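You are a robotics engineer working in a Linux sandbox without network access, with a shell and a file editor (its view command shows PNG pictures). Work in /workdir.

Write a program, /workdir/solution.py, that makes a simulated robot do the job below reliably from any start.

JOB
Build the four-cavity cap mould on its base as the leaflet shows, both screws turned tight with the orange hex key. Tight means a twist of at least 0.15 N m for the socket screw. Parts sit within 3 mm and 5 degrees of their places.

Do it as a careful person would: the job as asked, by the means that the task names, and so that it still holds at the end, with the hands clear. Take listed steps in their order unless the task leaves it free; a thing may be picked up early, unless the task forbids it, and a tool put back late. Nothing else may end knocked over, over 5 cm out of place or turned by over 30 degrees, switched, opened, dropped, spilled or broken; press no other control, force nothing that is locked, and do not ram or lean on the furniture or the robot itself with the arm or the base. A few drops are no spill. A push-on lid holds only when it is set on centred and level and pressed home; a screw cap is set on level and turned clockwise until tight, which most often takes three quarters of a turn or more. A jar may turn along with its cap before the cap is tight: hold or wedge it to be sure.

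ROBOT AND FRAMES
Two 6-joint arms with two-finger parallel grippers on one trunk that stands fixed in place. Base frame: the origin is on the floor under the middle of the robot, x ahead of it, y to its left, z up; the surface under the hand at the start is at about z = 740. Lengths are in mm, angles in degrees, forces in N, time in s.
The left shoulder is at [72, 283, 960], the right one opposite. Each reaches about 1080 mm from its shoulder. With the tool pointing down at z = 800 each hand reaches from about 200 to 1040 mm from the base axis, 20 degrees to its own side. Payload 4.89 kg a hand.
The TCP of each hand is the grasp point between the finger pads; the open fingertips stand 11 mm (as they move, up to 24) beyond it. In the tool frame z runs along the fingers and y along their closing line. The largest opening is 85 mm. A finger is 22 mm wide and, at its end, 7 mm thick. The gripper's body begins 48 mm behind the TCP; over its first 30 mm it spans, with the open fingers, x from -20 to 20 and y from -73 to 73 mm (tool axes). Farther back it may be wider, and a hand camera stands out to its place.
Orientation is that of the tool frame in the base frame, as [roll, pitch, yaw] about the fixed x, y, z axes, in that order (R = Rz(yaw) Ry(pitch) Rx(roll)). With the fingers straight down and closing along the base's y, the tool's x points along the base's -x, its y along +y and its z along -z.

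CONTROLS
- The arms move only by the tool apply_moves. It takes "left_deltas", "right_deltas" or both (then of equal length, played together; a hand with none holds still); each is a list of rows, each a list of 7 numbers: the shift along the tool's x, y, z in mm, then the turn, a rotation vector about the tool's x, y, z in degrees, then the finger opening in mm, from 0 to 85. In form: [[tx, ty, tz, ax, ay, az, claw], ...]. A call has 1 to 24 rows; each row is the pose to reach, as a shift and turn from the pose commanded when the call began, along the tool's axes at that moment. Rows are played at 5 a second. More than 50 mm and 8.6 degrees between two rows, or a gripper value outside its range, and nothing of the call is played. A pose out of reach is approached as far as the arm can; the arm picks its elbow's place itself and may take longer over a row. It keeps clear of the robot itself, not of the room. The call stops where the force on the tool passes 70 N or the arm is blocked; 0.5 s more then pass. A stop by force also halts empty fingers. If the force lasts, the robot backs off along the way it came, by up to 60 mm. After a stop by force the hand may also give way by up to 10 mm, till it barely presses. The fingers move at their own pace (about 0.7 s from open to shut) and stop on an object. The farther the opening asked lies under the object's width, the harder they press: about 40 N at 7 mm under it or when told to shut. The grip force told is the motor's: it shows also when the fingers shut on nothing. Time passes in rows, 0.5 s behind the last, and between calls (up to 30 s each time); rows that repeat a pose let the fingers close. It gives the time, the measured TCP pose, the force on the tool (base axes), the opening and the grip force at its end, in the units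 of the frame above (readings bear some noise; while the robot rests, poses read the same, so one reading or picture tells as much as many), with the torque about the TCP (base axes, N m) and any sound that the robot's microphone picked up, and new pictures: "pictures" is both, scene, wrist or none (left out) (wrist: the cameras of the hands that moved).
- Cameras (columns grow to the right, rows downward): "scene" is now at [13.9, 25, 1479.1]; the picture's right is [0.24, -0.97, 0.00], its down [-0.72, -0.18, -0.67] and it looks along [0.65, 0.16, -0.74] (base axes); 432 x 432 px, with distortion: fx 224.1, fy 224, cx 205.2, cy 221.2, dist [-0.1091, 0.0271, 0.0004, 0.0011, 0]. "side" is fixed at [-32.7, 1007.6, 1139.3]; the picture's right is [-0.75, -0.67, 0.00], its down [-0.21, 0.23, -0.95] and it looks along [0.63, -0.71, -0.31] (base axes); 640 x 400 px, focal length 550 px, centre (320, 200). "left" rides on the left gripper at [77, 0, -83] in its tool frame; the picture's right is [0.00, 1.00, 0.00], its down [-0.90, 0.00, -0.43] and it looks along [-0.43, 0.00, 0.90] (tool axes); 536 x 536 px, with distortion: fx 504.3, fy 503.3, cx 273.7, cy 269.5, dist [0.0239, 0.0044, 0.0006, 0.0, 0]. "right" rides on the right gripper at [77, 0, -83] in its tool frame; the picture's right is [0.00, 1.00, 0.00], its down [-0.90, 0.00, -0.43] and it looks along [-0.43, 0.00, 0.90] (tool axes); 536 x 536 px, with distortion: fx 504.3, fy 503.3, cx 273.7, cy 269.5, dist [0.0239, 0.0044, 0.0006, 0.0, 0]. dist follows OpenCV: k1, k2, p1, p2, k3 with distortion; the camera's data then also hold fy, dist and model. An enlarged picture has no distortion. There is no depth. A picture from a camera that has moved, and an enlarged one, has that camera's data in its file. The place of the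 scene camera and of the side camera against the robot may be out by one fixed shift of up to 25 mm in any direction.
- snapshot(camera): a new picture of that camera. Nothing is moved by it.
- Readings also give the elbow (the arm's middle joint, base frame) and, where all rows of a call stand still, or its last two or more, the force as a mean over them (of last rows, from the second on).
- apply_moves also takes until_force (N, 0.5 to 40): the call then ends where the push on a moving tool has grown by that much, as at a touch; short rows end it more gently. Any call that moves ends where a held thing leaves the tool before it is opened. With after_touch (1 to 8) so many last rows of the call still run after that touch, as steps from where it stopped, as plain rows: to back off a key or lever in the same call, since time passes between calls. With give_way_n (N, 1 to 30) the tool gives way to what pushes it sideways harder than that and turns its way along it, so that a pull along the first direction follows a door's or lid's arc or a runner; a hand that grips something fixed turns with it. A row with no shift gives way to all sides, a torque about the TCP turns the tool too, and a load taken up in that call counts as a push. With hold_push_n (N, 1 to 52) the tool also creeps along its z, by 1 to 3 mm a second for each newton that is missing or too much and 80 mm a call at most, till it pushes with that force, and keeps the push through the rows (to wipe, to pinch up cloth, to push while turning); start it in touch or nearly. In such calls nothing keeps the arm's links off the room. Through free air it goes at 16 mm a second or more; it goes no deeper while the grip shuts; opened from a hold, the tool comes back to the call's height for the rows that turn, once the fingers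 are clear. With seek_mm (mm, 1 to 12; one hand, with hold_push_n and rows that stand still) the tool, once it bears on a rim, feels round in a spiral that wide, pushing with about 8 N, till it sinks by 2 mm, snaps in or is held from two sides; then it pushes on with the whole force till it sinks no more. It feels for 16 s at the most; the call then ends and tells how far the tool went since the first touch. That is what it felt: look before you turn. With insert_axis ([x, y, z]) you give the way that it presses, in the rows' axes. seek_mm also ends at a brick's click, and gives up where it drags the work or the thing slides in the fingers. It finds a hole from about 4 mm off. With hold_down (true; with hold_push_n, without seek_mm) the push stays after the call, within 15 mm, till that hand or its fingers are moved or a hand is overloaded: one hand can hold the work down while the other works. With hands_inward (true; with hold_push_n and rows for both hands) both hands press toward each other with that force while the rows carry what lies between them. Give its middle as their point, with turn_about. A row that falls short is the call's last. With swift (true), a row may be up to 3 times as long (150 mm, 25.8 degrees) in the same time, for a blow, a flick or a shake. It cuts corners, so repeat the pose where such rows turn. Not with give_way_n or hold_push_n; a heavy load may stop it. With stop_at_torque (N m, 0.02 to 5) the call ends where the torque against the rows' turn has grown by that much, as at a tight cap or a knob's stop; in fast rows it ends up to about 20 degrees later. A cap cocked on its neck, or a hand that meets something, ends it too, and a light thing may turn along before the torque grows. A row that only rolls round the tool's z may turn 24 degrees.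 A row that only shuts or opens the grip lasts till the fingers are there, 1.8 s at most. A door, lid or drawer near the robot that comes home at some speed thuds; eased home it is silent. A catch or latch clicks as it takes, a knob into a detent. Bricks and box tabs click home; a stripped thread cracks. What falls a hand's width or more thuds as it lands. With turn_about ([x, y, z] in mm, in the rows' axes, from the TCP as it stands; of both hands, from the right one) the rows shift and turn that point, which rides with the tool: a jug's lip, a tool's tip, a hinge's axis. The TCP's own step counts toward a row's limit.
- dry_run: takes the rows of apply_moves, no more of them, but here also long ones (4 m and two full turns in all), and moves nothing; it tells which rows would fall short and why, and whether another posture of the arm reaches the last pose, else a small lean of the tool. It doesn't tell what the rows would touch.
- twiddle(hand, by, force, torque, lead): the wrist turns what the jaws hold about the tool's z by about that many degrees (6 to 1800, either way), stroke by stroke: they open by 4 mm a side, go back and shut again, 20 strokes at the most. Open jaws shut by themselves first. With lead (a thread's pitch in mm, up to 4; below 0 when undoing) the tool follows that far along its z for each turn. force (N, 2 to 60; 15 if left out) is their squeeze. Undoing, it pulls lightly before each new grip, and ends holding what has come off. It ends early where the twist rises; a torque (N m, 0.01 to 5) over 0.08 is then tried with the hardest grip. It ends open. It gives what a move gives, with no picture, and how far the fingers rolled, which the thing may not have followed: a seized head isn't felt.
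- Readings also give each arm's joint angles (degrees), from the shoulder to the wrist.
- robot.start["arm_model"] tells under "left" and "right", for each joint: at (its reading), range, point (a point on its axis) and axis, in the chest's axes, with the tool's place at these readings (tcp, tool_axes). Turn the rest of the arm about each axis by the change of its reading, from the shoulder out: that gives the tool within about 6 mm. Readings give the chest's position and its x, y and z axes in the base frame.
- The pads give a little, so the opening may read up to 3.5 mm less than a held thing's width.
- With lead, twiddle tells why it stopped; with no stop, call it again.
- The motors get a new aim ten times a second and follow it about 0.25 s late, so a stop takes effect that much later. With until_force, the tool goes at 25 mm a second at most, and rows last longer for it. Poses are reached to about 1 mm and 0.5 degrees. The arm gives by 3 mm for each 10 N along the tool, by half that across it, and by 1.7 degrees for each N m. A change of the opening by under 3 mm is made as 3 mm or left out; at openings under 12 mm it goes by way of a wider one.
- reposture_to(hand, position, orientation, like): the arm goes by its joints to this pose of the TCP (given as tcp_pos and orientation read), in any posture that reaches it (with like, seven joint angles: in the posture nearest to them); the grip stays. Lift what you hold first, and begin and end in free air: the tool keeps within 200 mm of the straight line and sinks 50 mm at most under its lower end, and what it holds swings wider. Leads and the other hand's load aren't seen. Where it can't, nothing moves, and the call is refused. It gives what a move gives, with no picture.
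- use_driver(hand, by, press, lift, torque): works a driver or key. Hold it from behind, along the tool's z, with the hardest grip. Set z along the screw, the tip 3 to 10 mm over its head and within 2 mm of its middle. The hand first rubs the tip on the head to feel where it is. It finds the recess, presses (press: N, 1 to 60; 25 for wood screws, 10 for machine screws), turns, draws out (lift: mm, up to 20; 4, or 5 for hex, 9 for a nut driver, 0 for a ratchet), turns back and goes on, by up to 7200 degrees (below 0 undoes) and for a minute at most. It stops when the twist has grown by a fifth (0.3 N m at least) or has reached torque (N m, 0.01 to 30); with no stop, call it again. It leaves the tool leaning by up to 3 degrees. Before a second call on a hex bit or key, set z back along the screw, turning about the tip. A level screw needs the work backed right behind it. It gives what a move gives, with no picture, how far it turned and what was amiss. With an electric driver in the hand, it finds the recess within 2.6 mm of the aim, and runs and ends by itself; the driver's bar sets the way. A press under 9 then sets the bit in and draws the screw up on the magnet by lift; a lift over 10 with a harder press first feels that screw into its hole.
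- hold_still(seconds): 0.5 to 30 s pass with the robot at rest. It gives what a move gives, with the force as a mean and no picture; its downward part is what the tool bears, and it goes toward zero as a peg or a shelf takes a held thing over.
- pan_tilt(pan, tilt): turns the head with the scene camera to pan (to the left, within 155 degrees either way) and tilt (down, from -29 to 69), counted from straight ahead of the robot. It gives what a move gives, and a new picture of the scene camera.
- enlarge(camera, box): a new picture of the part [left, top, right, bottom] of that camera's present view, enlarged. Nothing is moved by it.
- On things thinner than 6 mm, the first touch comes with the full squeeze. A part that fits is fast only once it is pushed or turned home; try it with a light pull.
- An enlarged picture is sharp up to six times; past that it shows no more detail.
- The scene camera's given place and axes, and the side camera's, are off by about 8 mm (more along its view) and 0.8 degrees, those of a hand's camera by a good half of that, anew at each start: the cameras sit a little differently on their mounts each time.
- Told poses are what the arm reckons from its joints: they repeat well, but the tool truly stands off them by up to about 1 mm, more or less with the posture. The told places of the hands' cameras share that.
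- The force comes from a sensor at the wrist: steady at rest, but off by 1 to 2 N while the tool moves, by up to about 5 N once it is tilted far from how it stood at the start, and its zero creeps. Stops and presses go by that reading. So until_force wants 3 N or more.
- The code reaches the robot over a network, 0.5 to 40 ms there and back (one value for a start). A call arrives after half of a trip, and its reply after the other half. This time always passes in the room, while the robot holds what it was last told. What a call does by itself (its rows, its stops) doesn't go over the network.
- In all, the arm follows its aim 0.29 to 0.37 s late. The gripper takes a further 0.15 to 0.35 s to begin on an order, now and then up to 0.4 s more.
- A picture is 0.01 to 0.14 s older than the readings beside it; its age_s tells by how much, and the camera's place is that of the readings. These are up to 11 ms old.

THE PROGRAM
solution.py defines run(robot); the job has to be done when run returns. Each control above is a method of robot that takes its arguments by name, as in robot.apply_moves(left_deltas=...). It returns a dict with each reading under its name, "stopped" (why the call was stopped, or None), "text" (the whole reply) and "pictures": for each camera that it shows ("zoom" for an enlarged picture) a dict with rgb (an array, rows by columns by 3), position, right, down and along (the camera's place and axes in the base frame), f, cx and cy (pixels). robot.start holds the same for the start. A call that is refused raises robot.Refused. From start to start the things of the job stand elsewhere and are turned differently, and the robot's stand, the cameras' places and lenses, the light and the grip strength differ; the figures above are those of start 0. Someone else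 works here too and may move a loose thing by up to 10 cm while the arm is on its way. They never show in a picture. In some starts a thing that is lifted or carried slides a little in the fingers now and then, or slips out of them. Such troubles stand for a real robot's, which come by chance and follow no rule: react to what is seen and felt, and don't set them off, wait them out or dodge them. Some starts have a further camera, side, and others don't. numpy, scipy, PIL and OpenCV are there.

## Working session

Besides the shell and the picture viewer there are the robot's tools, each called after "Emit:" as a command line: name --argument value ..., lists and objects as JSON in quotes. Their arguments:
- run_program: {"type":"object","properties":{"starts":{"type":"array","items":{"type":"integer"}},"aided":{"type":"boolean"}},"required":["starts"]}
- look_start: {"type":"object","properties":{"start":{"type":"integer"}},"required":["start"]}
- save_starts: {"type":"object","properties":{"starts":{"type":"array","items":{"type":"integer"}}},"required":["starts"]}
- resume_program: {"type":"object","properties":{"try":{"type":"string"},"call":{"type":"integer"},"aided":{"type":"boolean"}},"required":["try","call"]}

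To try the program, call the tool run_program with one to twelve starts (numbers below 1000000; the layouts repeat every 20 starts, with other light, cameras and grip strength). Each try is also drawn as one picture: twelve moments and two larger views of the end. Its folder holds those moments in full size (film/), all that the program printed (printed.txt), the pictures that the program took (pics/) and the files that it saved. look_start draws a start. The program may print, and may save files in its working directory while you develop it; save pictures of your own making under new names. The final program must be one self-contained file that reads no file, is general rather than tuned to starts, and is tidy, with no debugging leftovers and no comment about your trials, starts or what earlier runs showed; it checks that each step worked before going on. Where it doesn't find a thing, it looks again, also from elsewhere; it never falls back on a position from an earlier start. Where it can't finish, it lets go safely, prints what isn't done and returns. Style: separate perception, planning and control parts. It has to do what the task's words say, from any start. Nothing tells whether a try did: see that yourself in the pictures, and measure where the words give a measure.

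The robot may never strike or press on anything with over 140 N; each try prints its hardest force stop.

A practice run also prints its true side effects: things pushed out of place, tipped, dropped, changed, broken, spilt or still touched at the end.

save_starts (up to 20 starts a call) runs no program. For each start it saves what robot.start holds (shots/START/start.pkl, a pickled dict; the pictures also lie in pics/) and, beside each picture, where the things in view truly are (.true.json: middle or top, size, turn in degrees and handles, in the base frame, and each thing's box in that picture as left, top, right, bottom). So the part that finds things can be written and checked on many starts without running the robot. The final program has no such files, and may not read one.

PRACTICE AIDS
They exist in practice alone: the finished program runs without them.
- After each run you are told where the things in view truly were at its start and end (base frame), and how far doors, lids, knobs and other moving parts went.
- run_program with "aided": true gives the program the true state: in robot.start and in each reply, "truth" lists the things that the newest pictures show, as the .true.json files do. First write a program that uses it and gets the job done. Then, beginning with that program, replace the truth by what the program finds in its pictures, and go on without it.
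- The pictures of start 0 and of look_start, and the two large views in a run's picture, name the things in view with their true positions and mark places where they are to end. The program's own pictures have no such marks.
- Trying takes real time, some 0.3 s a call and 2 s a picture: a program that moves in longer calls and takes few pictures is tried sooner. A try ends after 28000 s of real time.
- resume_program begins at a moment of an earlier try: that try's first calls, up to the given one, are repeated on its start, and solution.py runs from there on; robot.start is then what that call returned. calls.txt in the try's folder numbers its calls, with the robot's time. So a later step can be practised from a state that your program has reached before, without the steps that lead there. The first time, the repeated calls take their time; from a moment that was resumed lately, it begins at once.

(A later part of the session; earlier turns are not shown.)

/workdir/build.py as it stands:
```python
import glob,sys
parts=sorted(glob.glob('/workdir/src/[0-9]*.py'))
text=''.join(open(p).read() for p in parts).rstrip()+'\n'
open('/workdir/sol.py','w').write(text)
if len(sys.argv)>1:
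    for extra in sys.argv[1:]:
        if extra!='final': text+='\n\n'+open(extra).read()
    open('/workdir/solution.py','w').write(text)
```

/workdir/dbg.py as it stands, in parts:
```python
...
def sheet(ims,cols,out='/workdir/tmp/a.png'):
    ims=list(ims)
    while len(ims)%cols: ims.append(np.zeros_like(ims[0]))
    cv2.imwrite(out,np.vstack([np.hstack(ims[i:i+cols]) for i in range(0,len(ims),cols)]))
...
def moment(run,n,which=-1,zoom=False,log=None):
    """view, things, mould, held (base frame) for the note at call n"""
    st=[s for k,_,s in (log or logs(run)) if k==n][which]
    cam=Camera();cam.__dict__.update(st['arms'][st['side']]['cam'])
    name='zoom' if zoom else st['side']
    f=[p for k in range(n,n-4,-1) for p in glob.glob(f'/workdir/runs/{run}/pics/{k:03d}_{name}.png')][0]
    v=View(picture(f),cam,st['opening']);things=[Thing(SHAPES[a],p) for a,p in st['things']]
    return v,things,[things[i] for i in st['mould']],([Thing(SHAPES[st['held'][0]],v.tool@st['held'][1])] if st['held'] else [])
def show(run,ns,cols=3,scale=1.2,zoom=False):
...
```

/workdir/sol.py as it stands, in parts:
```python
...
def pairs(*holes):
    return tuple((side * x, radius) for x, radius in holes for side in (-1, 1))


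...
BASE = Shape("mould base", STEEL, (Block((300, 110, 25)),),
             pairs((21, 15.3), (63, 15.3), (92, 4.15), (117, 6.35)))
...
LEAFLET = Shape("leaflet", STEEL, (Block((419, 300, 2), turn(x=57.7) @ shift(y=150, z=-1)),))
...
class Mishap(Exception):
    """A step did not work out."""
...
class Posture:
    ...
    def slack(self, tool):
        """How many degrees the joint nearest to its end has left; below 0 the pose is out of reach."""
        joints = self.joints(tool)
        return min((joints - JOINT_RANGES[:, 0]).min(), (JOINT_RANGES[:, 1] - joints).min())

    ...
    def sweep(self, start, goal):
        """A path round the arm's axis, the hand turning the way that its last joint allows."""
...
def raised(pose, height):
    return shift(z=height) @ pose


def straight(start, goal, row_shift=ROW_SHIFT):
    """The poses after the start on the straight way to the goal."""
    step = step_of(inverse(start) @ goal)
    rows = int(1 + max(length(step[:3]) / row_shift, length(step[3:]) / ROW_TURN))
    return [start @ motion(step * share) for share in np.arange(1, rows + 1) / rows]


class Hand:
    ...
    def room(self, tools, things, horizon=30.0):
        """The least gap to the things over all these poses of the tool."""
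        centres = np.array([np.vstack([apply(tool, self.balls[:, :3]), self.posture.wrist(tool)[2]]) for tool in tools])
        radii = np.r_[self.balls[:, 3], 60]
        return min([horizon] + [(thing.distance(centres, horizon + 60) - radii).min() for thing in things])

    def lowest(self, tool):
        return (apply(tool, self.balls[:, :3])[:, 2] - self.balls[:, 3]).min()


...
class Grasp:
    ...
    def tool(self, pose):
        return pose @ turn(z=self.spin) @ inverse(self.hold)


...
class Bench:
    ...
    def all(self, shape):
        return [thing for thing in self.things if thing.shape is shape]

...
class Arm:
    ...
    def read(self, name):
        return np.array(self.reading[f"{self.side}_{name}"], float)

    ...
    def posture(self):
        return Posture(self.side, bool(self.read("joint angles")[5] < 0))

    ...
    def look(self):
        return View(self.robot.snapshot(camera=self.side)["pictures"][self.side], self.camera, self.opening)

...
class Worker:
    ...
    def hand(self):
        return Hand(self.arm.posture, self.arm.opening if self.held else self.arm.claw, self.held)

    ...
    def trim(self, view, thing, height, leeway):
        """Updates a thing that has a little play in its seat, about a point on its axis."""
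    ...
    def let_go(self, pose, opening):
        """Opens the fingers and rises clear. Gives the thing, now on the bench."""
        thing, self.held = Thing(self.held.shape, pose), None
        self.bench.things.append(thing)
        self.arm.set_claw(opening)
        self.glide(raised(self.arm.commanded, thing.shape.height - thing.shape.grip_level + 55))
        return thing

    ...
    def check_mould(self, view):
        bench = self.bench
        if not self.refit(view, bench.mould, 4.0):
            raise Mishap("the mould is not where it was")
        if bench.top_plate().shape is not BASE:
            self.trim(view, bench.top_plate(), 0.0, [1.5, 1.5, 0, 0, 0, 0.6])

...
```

View /workdir/tmp/a.png

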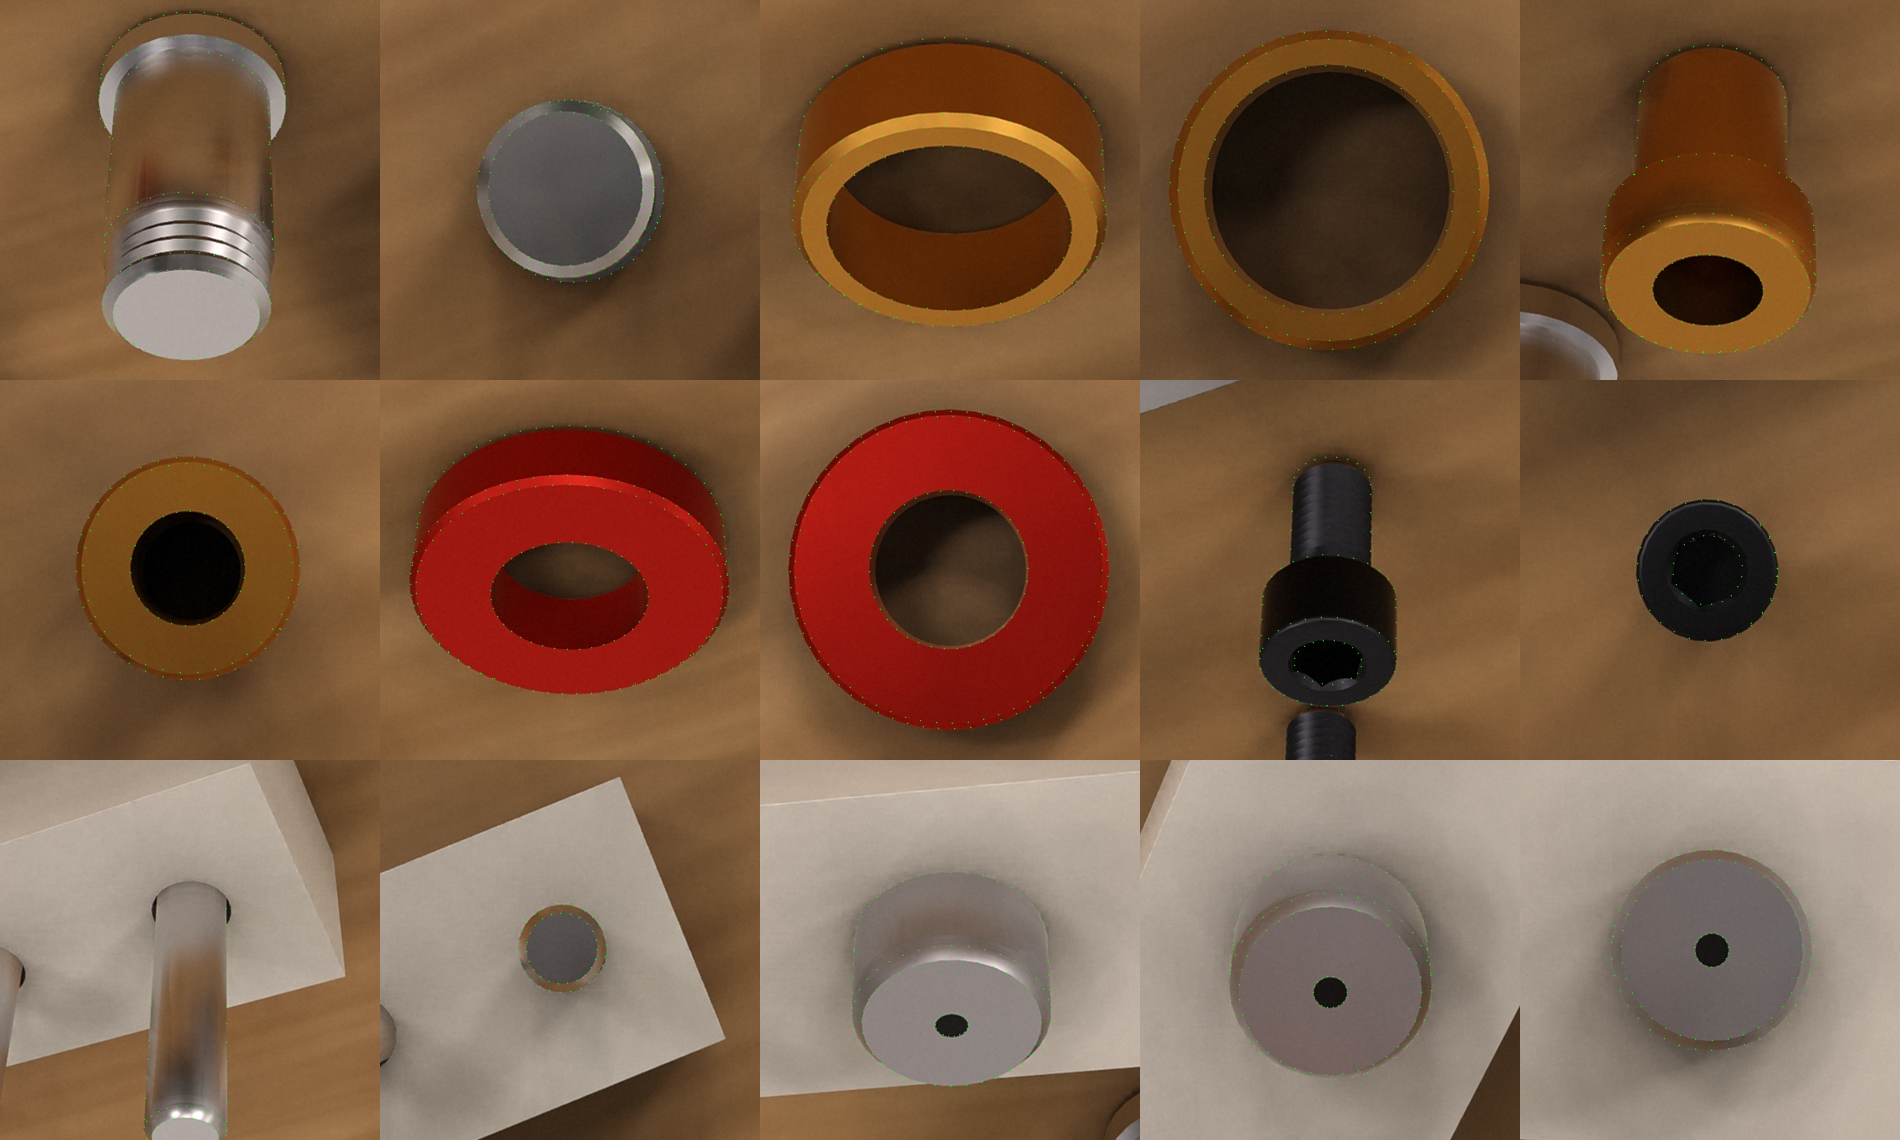

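```bash
cd /workdir && sed -n 1,3p runs/018_start20/calls.txt | cut -c1-200; sed -n 52,54p runs/018_start20/calls.txt | cut -c1-200; head -3 runs/015_start1/calls.txt | cut -c1-200; python3 - <<'E'
s=open('dbg.py').read()
s=s.replace("""f=[p for k in range(n,n-4,-1) for p in glob.glob(f'/workdir/runs/{run}/pics/{k:03d}_{name}.png')][0]""","""f=[p for k,p in picfiles(run) if k<=n and p.endswith(name+'.png')][-1]""")
s+='''def picfiles(run):
    import re
    ns=[int(re.match(r'\\D*(\\d+)',l).group(1)) for l in open(f'/workdir/runs/{run}/calls.txt') if 'snapshot' in l or 'enlarge' in l]
    fs=sorted([f for f in glob.glob(f'/workdir/runs/{run}/pics/*.png') if '/000_' not in f],key=lambda f:int(f.split('/')[-1].split('_')[0]))
    return list(zip(ns[-len(fs):],fs))
'''
open('dbg.py','w').write(s)
E
rm tmp/a.png; python3 -c "
from dbg import *
sheet(show('018_start1',[52,59,116],0,1)+show('018_start20',[97,104,120],0,1),3)"
```

```text
1 4.3 s apply_moves
2 6.7 s apply_moves
3 6.7 s snapshot
52 165.4 s enlarge
53 166.8 s apply_moves
54 167.9 s apply_moves
1 2.5 s apply_moves
2 2.5 s dry_run
3 2.5 s dry_run
```

View /workdir/tmp/a.png

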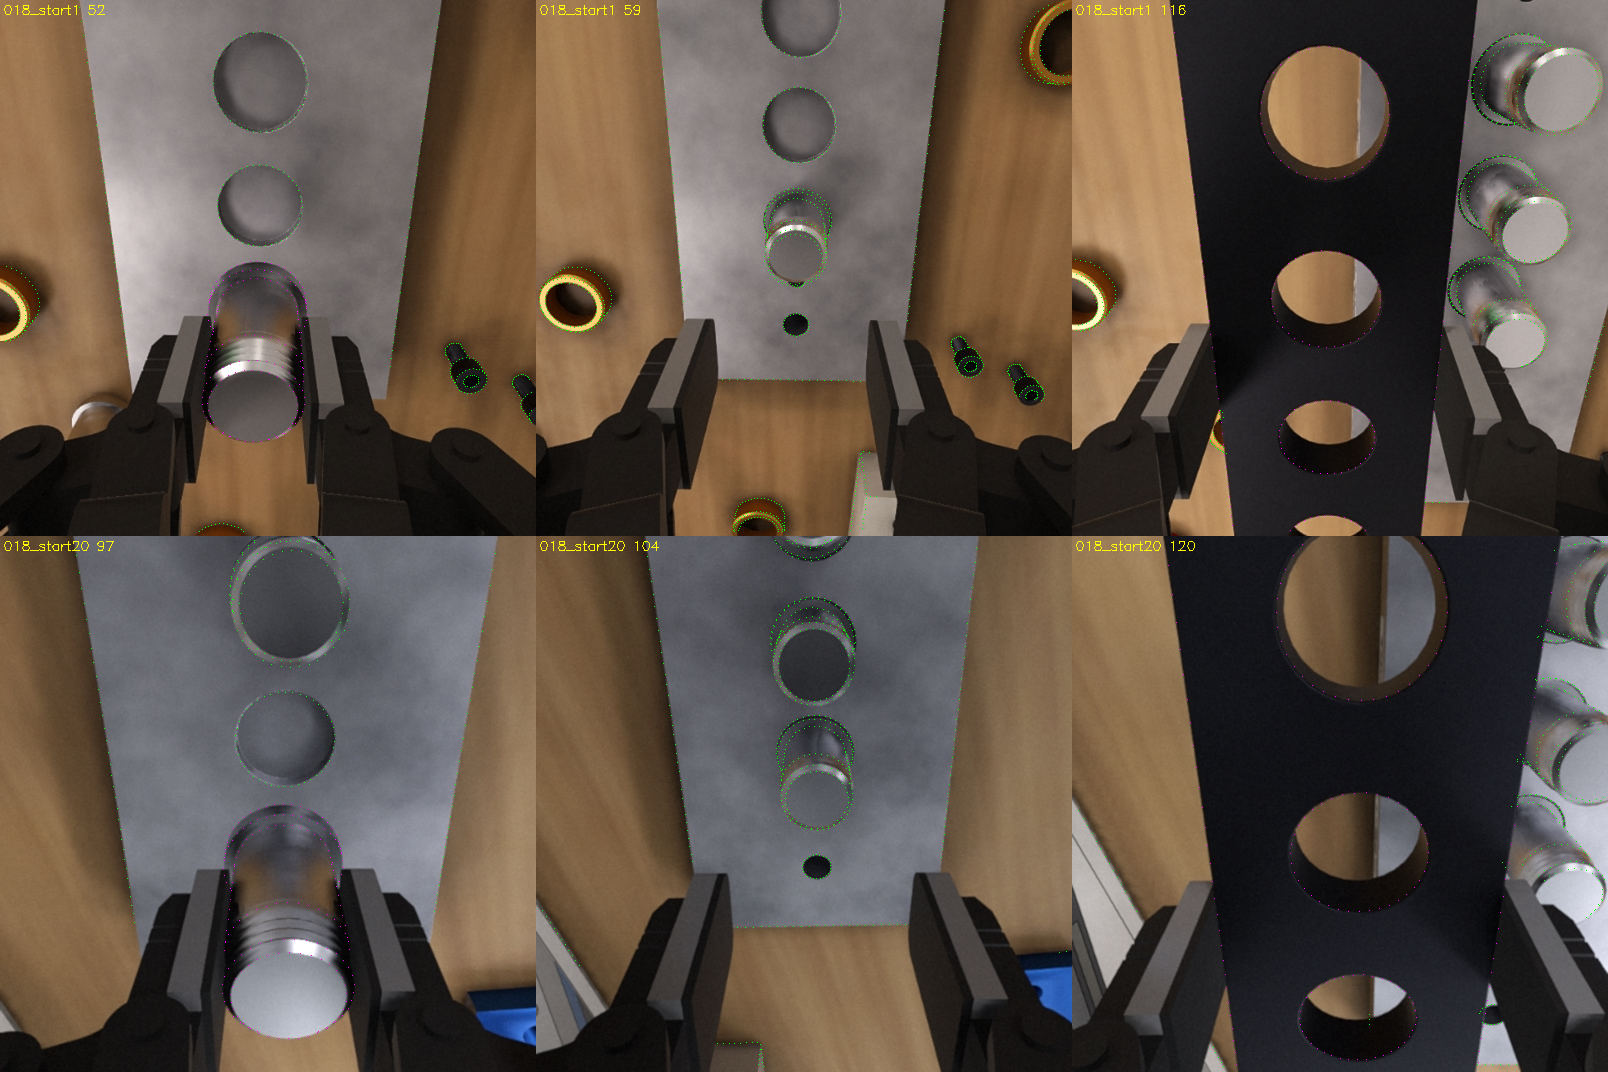

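```bash
cd /workdir && cat > ed.py <<'E'
def sub(path,*pairs):
    p='/workdir/src/'+[f for f in __import__('os').listdir('/workdir/src') if f.startswith(path)][0] if path[0].isdigit() else path
    s=open(p).read()
    for a,b in zip(pairs[::2],pairs[1::2]):
        if isinstance(a,tuple):
            assert s.count(a[0])==1,(s.count(a[0]),a[0]);i=s.index(a[0]);j=s.index(a[1],i+1) if a[1] else len(s);s=s[:i]+b+s[j:]
        else:
            assert s.count(a)==1,(s.count(a),a);s=s.replace(a,b)
    open(p,'w').write(s)
E
python3 - <<'E'
from ed import sub
sub('40',('    for height in max(start[2, 3], goal[2, 3])','    raise Mishap("there is no clear way")'),'''    for height in min(start[2, 3], goal[2, 3]) + np.arange(0, 400, 15):
        across = hand.posture.sweep(*[raised(tool, max(0, height - tool[2, 3])) for tool in (start, goal)])
        if (min(hand.lowest(tool) for tool in across) >= floor and hand.room(across, things) >= 22
                and min(hand.posture.slack(tool) for tool in across) > 0):
            up = straight(start, across[0]) if height > start[2, 3] else []
            down = straight(across[-1], goal) if height > goal[2, 3] else []
            return up + across[1:] + down
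''')
sub('30','10 * slack','18 * slack','[30.0] * 3, [3.0] * 3, 6.0','[30.0] * 3, [3.0] * 3, 3.0')
sub('20','0, 24.6, 20)','0, 24.6, 24)','0, 12.0, 54)','0, 12.0, 56)')
sub('60',('        resting = self.arm.pose @ self.held.pose','    def install'),'''        thing = self.let_go(pose, placing.opening)
        view = self.arm.look()
        self.check_mould(view)
        bench.mould.append(thing)
        self.trim(view, thing, 0.0, [2, 2, 0, 0, 0, 0 if shape.round else 1])

''',"(65 if self.bench.all(LEAFLET) else 275)","(65 if self.bench.all(BASE) else 275)")
E
echo '{}' > cfg.json; python3 build.py dev.py; python3 -c "import solution"
```

```text
(no output)
```

Emit:
run_program --starts '[1,22,27,28]'

```text
start 1: the program ran to its end; ended at 547 s after 244 calls; force stops 0; side effects: cm key is still touched; picture: runs/019_start1/film.png
truly, at the start (base frame, mm): mould base middle [453.0, 212.0, 752.0], turned -90.0 degrees; core retainer plate middle [269.0, 523.0, 746.0], turned 97.0 degrees; stripper plate middle [394.0, 550.0, 746.0], turned -88.0 degrees; cavity plate middle [629.0, 508.0, 753.0], turned -165.0 degrees; core middle [293.0, 287.0, 764.0], turned 48.0 degrees; stripper ring middle [566.0, 224.0, 746.0], turned -103.0 degrees; core middle [306.0, -164.0, 764.0], turned -10.0 degrees; stripper ring middle [267.0, 177.0, 746.0], turned 39.0 degrees; core middle [374.0, 29.0, 764.0], turned 84.0 degrees; stripper ring middle [337.0, 98.0, 746.0], turned -6.0 degrees; core middle [588.0, -155.0, 764.0], turned 157.0 degrees; stripper ring middle [428.0, -66.0, 746.0], turned -27.0 degrees; guide pillar middle [516.0, -31.0, 783.0], turned -93.0 degrees; guide bush middle [272.0, -116.0, 756.0], turned 71.0 degrees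; guide pillar middle [514.0, -71.0, 783.0], turned -93.0 degrees; guide bush middle [227.0, -194.0, 756.0], turned 86.0 degrees
truly, at the end (base frame, mm): mould base middle [453.0, 212.0, 752.0], turned -91.0 degrees; core retainer plate middle [453.0, 212.0, 771.0], turned 89.0 degrees; stripper plate middle [394.0, 550.0, 746.0], turned -88.0 degrees; cavity plate middle [629.0, 508.0, 753.0], turned -165.0 degrees; core middle [452.0, 149.0, 783.0], turned -43.0 degrees; stripper ring middle [566.0, 224.0, 746.0], turned -103.0 degrees; core middle [454.0, 275.0, 783.0], turned -41.0 degrees; stripper ring middle [267.0, 177.0, 746.0], turned 39.0 degrees; core middle [453.0, 191.0, 783.0], turned 99.0 degrees; stripper ring middle [337.0, 98.0, 746.0], turned -6.0 degrees; core middle [453.0, 233.0, 783.0], turned -113.0 degrees; stripper ring middle [428.0, -66.0, 746.0], turned -27.0 degrees; guide pillar middle [516.0, -31.0, 783.0], turned -93.0 degrees; guide bush middle [272.0, -116.0, 756.0], turned 71.0 degrees; guide pillar middle [514.0, -71.0, 783.0], turned -93.0 degrees; guide bush middle [227.0, -194.0, 756.0], turned 86.0 degrees
the key did not enter the screw; trying again
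the screw does not come tight; trying again
the left arm fell short (out of reach); trying again
Stopped: the left arm fell short (out of reach). Not done: tighten a screw, tighten a screw, put the key back, fit the guide pillar, fit the guide pillar, fit the stripper plate, fit the stripper ring | seeks 1 | real 768 s

start 22: the program ran to its end; ended at 253 s after 109 calls; force stops 0; side effects: none; picture: runs/019_start22/film.png
truly, at the start (base frame, mm): mould base middle [381.0, 87.0, 752.0], turned -31.0 degrees; core retainer plate middle [285.0, 435.0, 746.0], turned -94.0 degrees; stripper plate middle [446.0, 429.0, 746.0], turned 89.0 degrees; cavity plate middle [576.0, 420.0, 753.0], turned -85.0 degrees; core middle [374.0, -102.0, 764.0], turned -10.0 degrees; stripper ring middle [196.0, -125.0, 746.0], turned -6.0 degrees; core middle [446.0, -158.0, 764.0], turned -162.0 degrees; stripper ring middle [315.0, -104.0, 746.0], turned 85.0 degrees; core middle [469.0, -347.0, 764.0], turned 74.0 degrees; stripper ring middle [254.0, -253.0, 746.0], turned 24.0 degrees; core middle [382.0, -256.0, 764.0], turned -125.0 degrees; stripper ring middle [589.0, -25.0, 746.0], turned -165.0 degrees; guide pillar middle [526.0, -96.0, 783.0], turned -94.0 degrees; guide bush middle [274.0, -191.0, 756.0], turned 20.0 degrees; guide pillar middle [523.0, -136.0, 783.0], turned -94.0 degrees; guide bush middle [654.0, -160.0, 756.0], turned -85.0 degrees
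truly, at the end (base frame, mm): mould base middle [381.0, 87.0, 752.0], turned -31.0 degrees; core retainer plate middle [285.0, 435.0, 746.0], turned -94.0 degrees; stripper plate middle [446.0, 429.0, 746.0], turned 89.0 degrees; cavity plate middle [576.0, 420.0, 753.0], turned -85.0 degrees; core middle [435.0, 55.0, 783.0], turned 4.0 degrees; stripper ring middle [196.0, -125.0, 746.0], turned -6.0 degrees; core middle [399.0, 76.0, 783.0], turned -163.0 degrees; stripper ring middle [315.0, -104.0, 746.0], turned 85.0 degrees; core middle [327.0, 119.0, 783.0], turned 13.0 degrees; stripper ring middle [254.0, -253.0, 746.0], turned 24.0 degrees; core middle [363.0, 97.0, 783.0], turned -95.0 degrees; stripper ring middle [589.0, -25.0, 746.0], turned -165.0 degrees; guide pillar middle [526.0, -96.0, 783.0], turned -94.0 degrees; guide bush middle [274.0, -191.0, 756.0], turned 20.0 degrees; guide pillar middle [523.0, -136.0, 783.0], turned -94.0 degrees; guide bush middle [654.0, -160.0, 756.0], turned -85.0 degrees
the right arm fell short (out of reach); trying again
the right arm fell short (out of reach); trying again
the right arm fell short (out of reach); trying again
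Stopped: the right arm fell short (out of reach). Not done: fit the core retainer plate, fit the socket screw, fit the socket screw, tighten a screw, tighten a screw, put the key back, fit the guide p | seeks 0 | real 382 s

start 27: the program ran to its end; ended at 287 s after 124 calls; force stops 0; side effects: cm core3 is still touched; picture: runs/019_start27/film.png
truly, at the start (base frame, mm): mould base middle [392.0, 184.0, 752.0], turned 168.0 degrees; core retainer plate middle [301.0, 434.0, 746.0], turned 89.0 degrees; stripper plate middle [474.0, 522.0, 746.0], turned -79.0 degrees; cavity plate middle [607.0, 444.0, 753.0], turned -83.0 degrees; core middle [372.0, -214.0, 764.0], turned 99.0 degrees; stripper ring middle [601.0, 203.0, 746.0], turned 13.0 degrees; core middle [614.0, -15.0, 764.0], turned -26.0 degrees; stripper ring middle [303.0, -61.0, 746.0], turned 67.0 degrees; core middle [630.0, -133.0, 764.0], turned -64.0 degrees; stripper ring middle [270.0, -4.0, 746.0], turned -3.0 degrees; core middle [530.0, -331.0, 764.0], turned -79.0 degrees; stripper ring middle [470.0, 16.0, 746.0], turned -89.0 degrees; guide pillar middle [565.0, -70.0, 783.0], turned -90.0 degrees; guide bush middle [433.0, -352.0, 756.0], turned 129.0 degrees; guide pillar middle [565.0, -110.0, 783.0], turned -90.0 degrees; guide bush middle [526.0, 21.0, 756.0], turned 44.0 degrees
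truly, at the end (base frame, mm): mould base middle [392.0, 184.0, 752.0], turned 168.0 degrees; core retainer plate middle [301.0, 434.0, 746.0], turned 89.0 degrees; stripper plate middle [474.0, 522.0, 746.0], turned -79.0 degrees; cavity plate middle [607.0, 444.0, 753.0], turned -83.0 degrees; core middle [372.0, 188.0, 783.0], turned 146.0 degrees; stripper ring middle [601.0, 203.0, 746.0], turned 13.0 degrees; core middle [454.0, 170.0, 783.0], turned -68.0 degrees; stripper ring middle [303.0, -61.0, 746.0], turned 67.0 degrees; core middle [413.0, 179.0, 783.0], turned -77.0 degrees; stripper ring middle [270.0, -4.0, 746.0], turned -3.0 degrees; core middle [487.0, -375.0, 809.0], turned -73.0 degrees; stripper ring middle [470.0, 16.0, 746.0], turned -89.0 degrees; guide pillar middle [565.0, -70.0, 783.0], turned -90.0 degrees; guide bush middle [433.0, -352.0, 756.0], turned 129.0 degrees; guide pillar middle [565.0, -110.0, 783.0], turned -90.0 degrees; guide bush middle [526.0, 21.0, 756.0], turned 44.0 degrees
the fingers did not close on the core; trying again
there is no clear way; trying again
there is no clear way; trying again
Stopped: there is no clear way. Not done: fit the core, fit the core retainer plate, fit the socket screw, fit the socket screw, tighten a screw, tighten a screw, put the key back, fit the guide pilla | seeks 0 | real 399 s

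start 28: the program ran to its end; ended at 289 s after 133 calls; force stops 0; side effects: none; picture: runs/019_start28/film.png
truly, at the start (base frame, mm): mould base middle [459.0, 278.0, 752.0], turned -89.0 degrees; core retainer plate middle [253.0, 723.0, 746.0], turned -99.0 degrees; stripper plate middle [395.0, 613.0, 746.0], turned -93.0 degrees; cavity plate middle [566.0, 677.0, 753.0], turned 60.0 degrees; core middle [553.0, 373.0, 764.0], turned 136.0 degrees; stripper ring middle [340.0, 393.0, 746.0], turned -83.0 degrees; core middle [306.0, 160.0, 764.0], turned 0.0 degrees; stripper ring middle [335.0, 2.0, 746.0], turned -71.0 degrees; core middle [389.0, 81.0, 764.0], turned 14.0 degrees; stripper ring middle [225.0, 136.0, 746.0], turned -177.0 degrees; core middle [251.0, -153.0, 764.0], turned 178.0 degrees; stripper ring middle [296.0, 71.0, 746.0], turned 176.0 degrees; guide pillar middle [518.0, 82.0, 783.0], turned -96.0 degrees; guide bush middle [641.0, -24.0, 756.0], turned 156.0 degrees; guide pillar middle [514.0, 42.0, 783.0], turned -96.0 degrees; guide bush middle [259.0, -9.0, 756.0], turned -74.0 degrees
truly, at the end (base frame, mm): mould base middle [459.0, 278.0, 752.0], turned -89.0 degrees; core retainer plate middle [459.0, 278.0, 771.0], turned -89.0 degrees; stripper plate middle [395.0, 613.0, 746.0], turned -93.0 degrees; cavity plate middle [566.0, 677.0, 753.0], turned 60.0 degrees; core middle [460.0, 215.0, 783.0], turned 51.0 degrees; stripper ring middle [340.0, 393.0, 746.0], turned -83.0 degrees; core middle [459.0, 299.0, 783.0], turned -58.0 degrees; stripper ring middle [335.0, 2.0, 746.0], turned -71.0 degrees; core middle [459.0, 257.0, 783.0], turned -45.0 degrees; stripper ring middle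 [225.0, 136.0, 746.0], turned -177.0 degrees; core middle [458.0, 341.0, 783.0], turned -31.0 degrees; stripper ring middle [296.0, 71.0, 746.0], turned 176.0 degrees; guide pillar middle [518.0, 82.0, 783.0], turned -96.0 degrees; guide bush middle [641.0, -24.0, 756.0], turned 156.0 degrees; guide pillar middle [514.0, 42.0, 783.0], turned -96.0 degrees; guide bush middle [259.0, -9.0, 756.0], turned -74.0 degrees
no hand can get at the socket screw; trying again
no hand can get at the socket screw; trying again
no hand can get at the socket screw; trying again
Stopped: no hand can get at the socket screw. Not done: fit the socket screw, tighten a screw, tighten a screw, put the key back, fit the guide pillar, fit the guide pillar, fit the stripper plate, fi | seeks 1 | real 430 s
```

```bash
cd /workdir && sed -n '/^#6/,$p' runs/019_start1/log.txt | cut -c1-200 | head -70; grep '!' runs/019_start22/log.txt | head -2; grep -h -E "table|touch|seek" runs/019_start2*/log.txt | cut -c1-190 | tr '\n' ';'
```

```text
#6 fit the socket screw call 121 t 285.4 left
   125 refit socket screw 0.79/85 [-0.35  0.53  0.    0.    0.    0.  ]
   132 hold socket screw 0.57/88 [-0.28 -0.04  0.28  0.43 -0.29  0.  ] 0.62/88 [-1.84 -0.14  2.46  0.36  0.91  0.  ]
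   132 refit mould base 0.83/359 [-0.12  0.35  0.    0.    0.   -0.07]
   132 trim core retainer plate 0.85/136 [-0.28  0.    0.    0.    0.    0.04]
   135 touch 0.13
   138 refit mould base 0.86/406 [ 0.29 -0.35  0.    0.    0.    0.  ]
   138 trim core retainer plate 0.86/130 [ 0.09 -0.01  0.    0.    0.    0.05]
   138 trim socket screw 0.60/70 [-0.42  0.24  0.    0.    0.    0.  ]
#7 fit the socket screw call 138 t 317.1 left
   140 refit socket screw 0.80/85 [-0.18  0.33  0.    0.    0.    0.  ]
   147 hold socket screw 0.66/88 [-0.75  0.02  0.18  0.29 -0.45  0.  ] 0.68/88 [-2.4  -0.08  2.38  0.19  0.98  0.  ]
   147 refit mould base 0.77/502 [-0.11  0.    0.    0.    0.    0.16]
   147 trim core retainer plate 0.71/161 [-0.31 -0.16  0.    0.    0.    0.04]
   150 touch -0.99
   153 refit mould base 0.77/597 [ 0.1   0.    0.    0.    0.   -0.14]
   153 trim core retainer plate 0.72/174 [ 0.05  0.    0.    0.    0.   -0.19]
   153 trim socket screw 0.64/70 [-0.13 -0.54  0.    0.    0.    0.  ]
#8 tighten a screw call 153 t 339.8 left
   155 refit holder 0.77/386 [ 0.24 -0.69  0.    0.    0.    0.02]
   155 trim hex key 0.94/69 [ 1.22 -1.13  0.02 -0.33 -0.31  1.05]
   161 hold hex key 0.86/66 [-1.13  0.14  0.19  0.51  0.26 -0.11] 0.82/70 [-1.2   0.13  0.27  0.5   0.27 -0.11]
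   161 refit mould base 0.70/786 [-0.32 -0.34  0.    0.    0.    0.06]
   161 trim core retainer plate 0.73/276 [-0.44  0.27  0.    0.    0.   -0.01]
   163 key touch 0.62
   165 stroke 0.58 -0.02 None
the key did not enter the screw; trying again
#8 tighten a screw call 166 t 372.5 left
   169 hold hex key 0.87/66 [-0.05  0.01  0.02 -0.32  0.03 -0.17] 0.88/55 [-1.21 -0.02  1.96  0.09 -2.45 -0.05]
   169 refit mould base 0.71/789 [0.13 0.03 0.   0.   0.   0.01]
   169 trim core retainer plate 0.74/263 [-0.07  0.    0.    0.    0.   -0.08]
   171 key touch -1.80
   173 stroke 6.20 0.00 None
   178 key touch -6.30
   180 stroke 7.20 0.01 None
   185 key touch -3.30
   187 stroke 8.11 -0.01 None
   192 key touch -8.20
   194 stroke 9.40 0.06 None
   199 key touch -6.80
   ! 200 left joints allow a turn about the tool's z of: [310.0, -40.0] | stopped in row 4 (left hand): the torque grew by the amount asked; the commanded pose is now the measured one
   200 stroke 6.90 0.00 stopped in row 4 (left hand): the torque grew by the amount 
   204 key touch -5.61
   ! 205 left joints allow a turn about the tool's z of: [300.0, -50.0] | stopped in row 5 (left hand): the torque grew by the amount asked; the commanded pose is now the measured one
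   205 stroke 9.51 0.00 stopped in row 5 (left hand): the torque grew by the amount 
   209 key touch -5.50
   ! 210 left joints allow a turn about the tool's z of: [290.0, -50.0] | stopped in row 6 (left hand): the torque grew by the amount asked; the commanded pose is now the measured one
   210 stroke 9.21 0.01 stopped in row 6 (left hand): the torque grew by the amount 
   214 key touch -5.40
   ! 215 left joints allow a turn about the tool's z of: [280.0, -60.0] | stopped in row 7 (left hand): the torque grew by the amount asked; the commanded pose is now the measured one
   215 stroke 9.30 0.01 stopped in row 7 (left hand): the torque grew by the amount 
   219 key touch -5.70
   ! 220 left joints allow a turn about the tool's z of: [270.0, -70.0] | stopped in row 8 (left hand): the torque grew by the amount asked; the commanded pose is now the measured one
   220 stroke 9.40 0.00 stopped in row 8 (left hand): the torque grew by the amount 
the screw does not come tight; trying again
#8 tighten a screw call 222 t 510.6 left
   224 hold hex key 0.85/66 [-0.19 -0.04 -0.02 -0.04 -0.09 -0.29] 0.86/55 [-1.28 -0.05  2.17  0.11 -3.39 -0.19]
   224 refit mould base 0.71/768 [ 0.04 -0.06  0.    0.    0.    0.02]
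   224 trim core retainer plate 0.73/256 [ 0.02  0.04  0.    0.    0.   -0.05]
   226 key touch -5.58
   ! 227 left joints allow a turn about the tool's z of: [270.0, -70.0] | stopped in row 8 (left hand): the torque grew by the amount asked; the commanded pose is now the measured one
   227 stroke 9.18 -0.01 stopped in row 8 (left hand): the torque grew by the amount 
   231 key touch -5.68
   ! 232 left joints allow a turn about the tool's z of: [260.0, -80.0] | stopped in row 9 (left hand): the torque grew by the amount asked; the commanded pose is now the measured one
   232 stroke 9.28 0.00 stopped in row 9 (left hand): the torque grew by the amount 
   236 key touch -5.68
   ! 237 left joints allow a turn about the tool's z of: [260.0, -80.0] | stopped in row 10 (left hand): the torque grew by the amount asked; the commanded pose is now the measured one
   237 stroke 9.18 0.00 stopped in row 10 (left hand): the torque grew by the amount
   241 key touch -9.58
   ! 242 left joints allow a turn about the tool's z of: [310.0, -30.0] | stopped in row 3 (left hand): the torque grew by the amount asked; the commanded pose is now the measured one
   ! 106 right hand out of reach, approached as far as the arm can: row 5 (row 5: the arm would meet the other arm; short by 8.0 mm and 1.0 degrees) | right joints allow a turn about the tool's z of: [20.0, 0.0]
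   ! 107 right hand out of reach, approached as far as the arm can: row 1 (row 1: the arm would meet the other arm; short by 25.0 mm and 2.0 degrees) | right joints allow a turn about the tool's z of: [20.0, 0.0]
table 740.6486346925394 [array([-4.24,  3.49,  1.35,  0.12,  0.2 ,  0.08]), array([0.45, 4.34, 7.38, 0.19, 0.09, 0.32])] [array([-0.02,  0.74,  0.39]), array([-0.86, -0.1 , -1.05])] {};   54 touch 0.92;   69 touch 0.91;   84 touch 0.92;   99 touch 1.02;table 740.0144586966204 [array([ 4.83, -2.82, -2.29,  0.02, -0.4 ,  0.14]), array([-1.35,  0.65,  3.43, -0.11,  0.37,  0.14])] [array([-0.61, -0.21,  0.11]), array([ 0.06, -0.86, -0.92])] {};   55 touch 0.66;   70 touch 0.81;   85 touch 0.83;table 739.7746192080524 [array([ 4.31,  0.54, -2.84,  0.02, -0.53,  0.05]), array([ 0.19, -0.44,  6.26,  0.41, -0.44,  0.23])] [array([ 0.3 , -0.33,  0.  ]), array([ 0.14,  0.54, -1.16])] {};   54 touch 5.44;   55 seek -0.61 [-1.52 -0.25];   70 touch 0.35;   85 touch 0.67;   101 touch 0.49;   115 touch -0.78;   130 touch -0.13;
```

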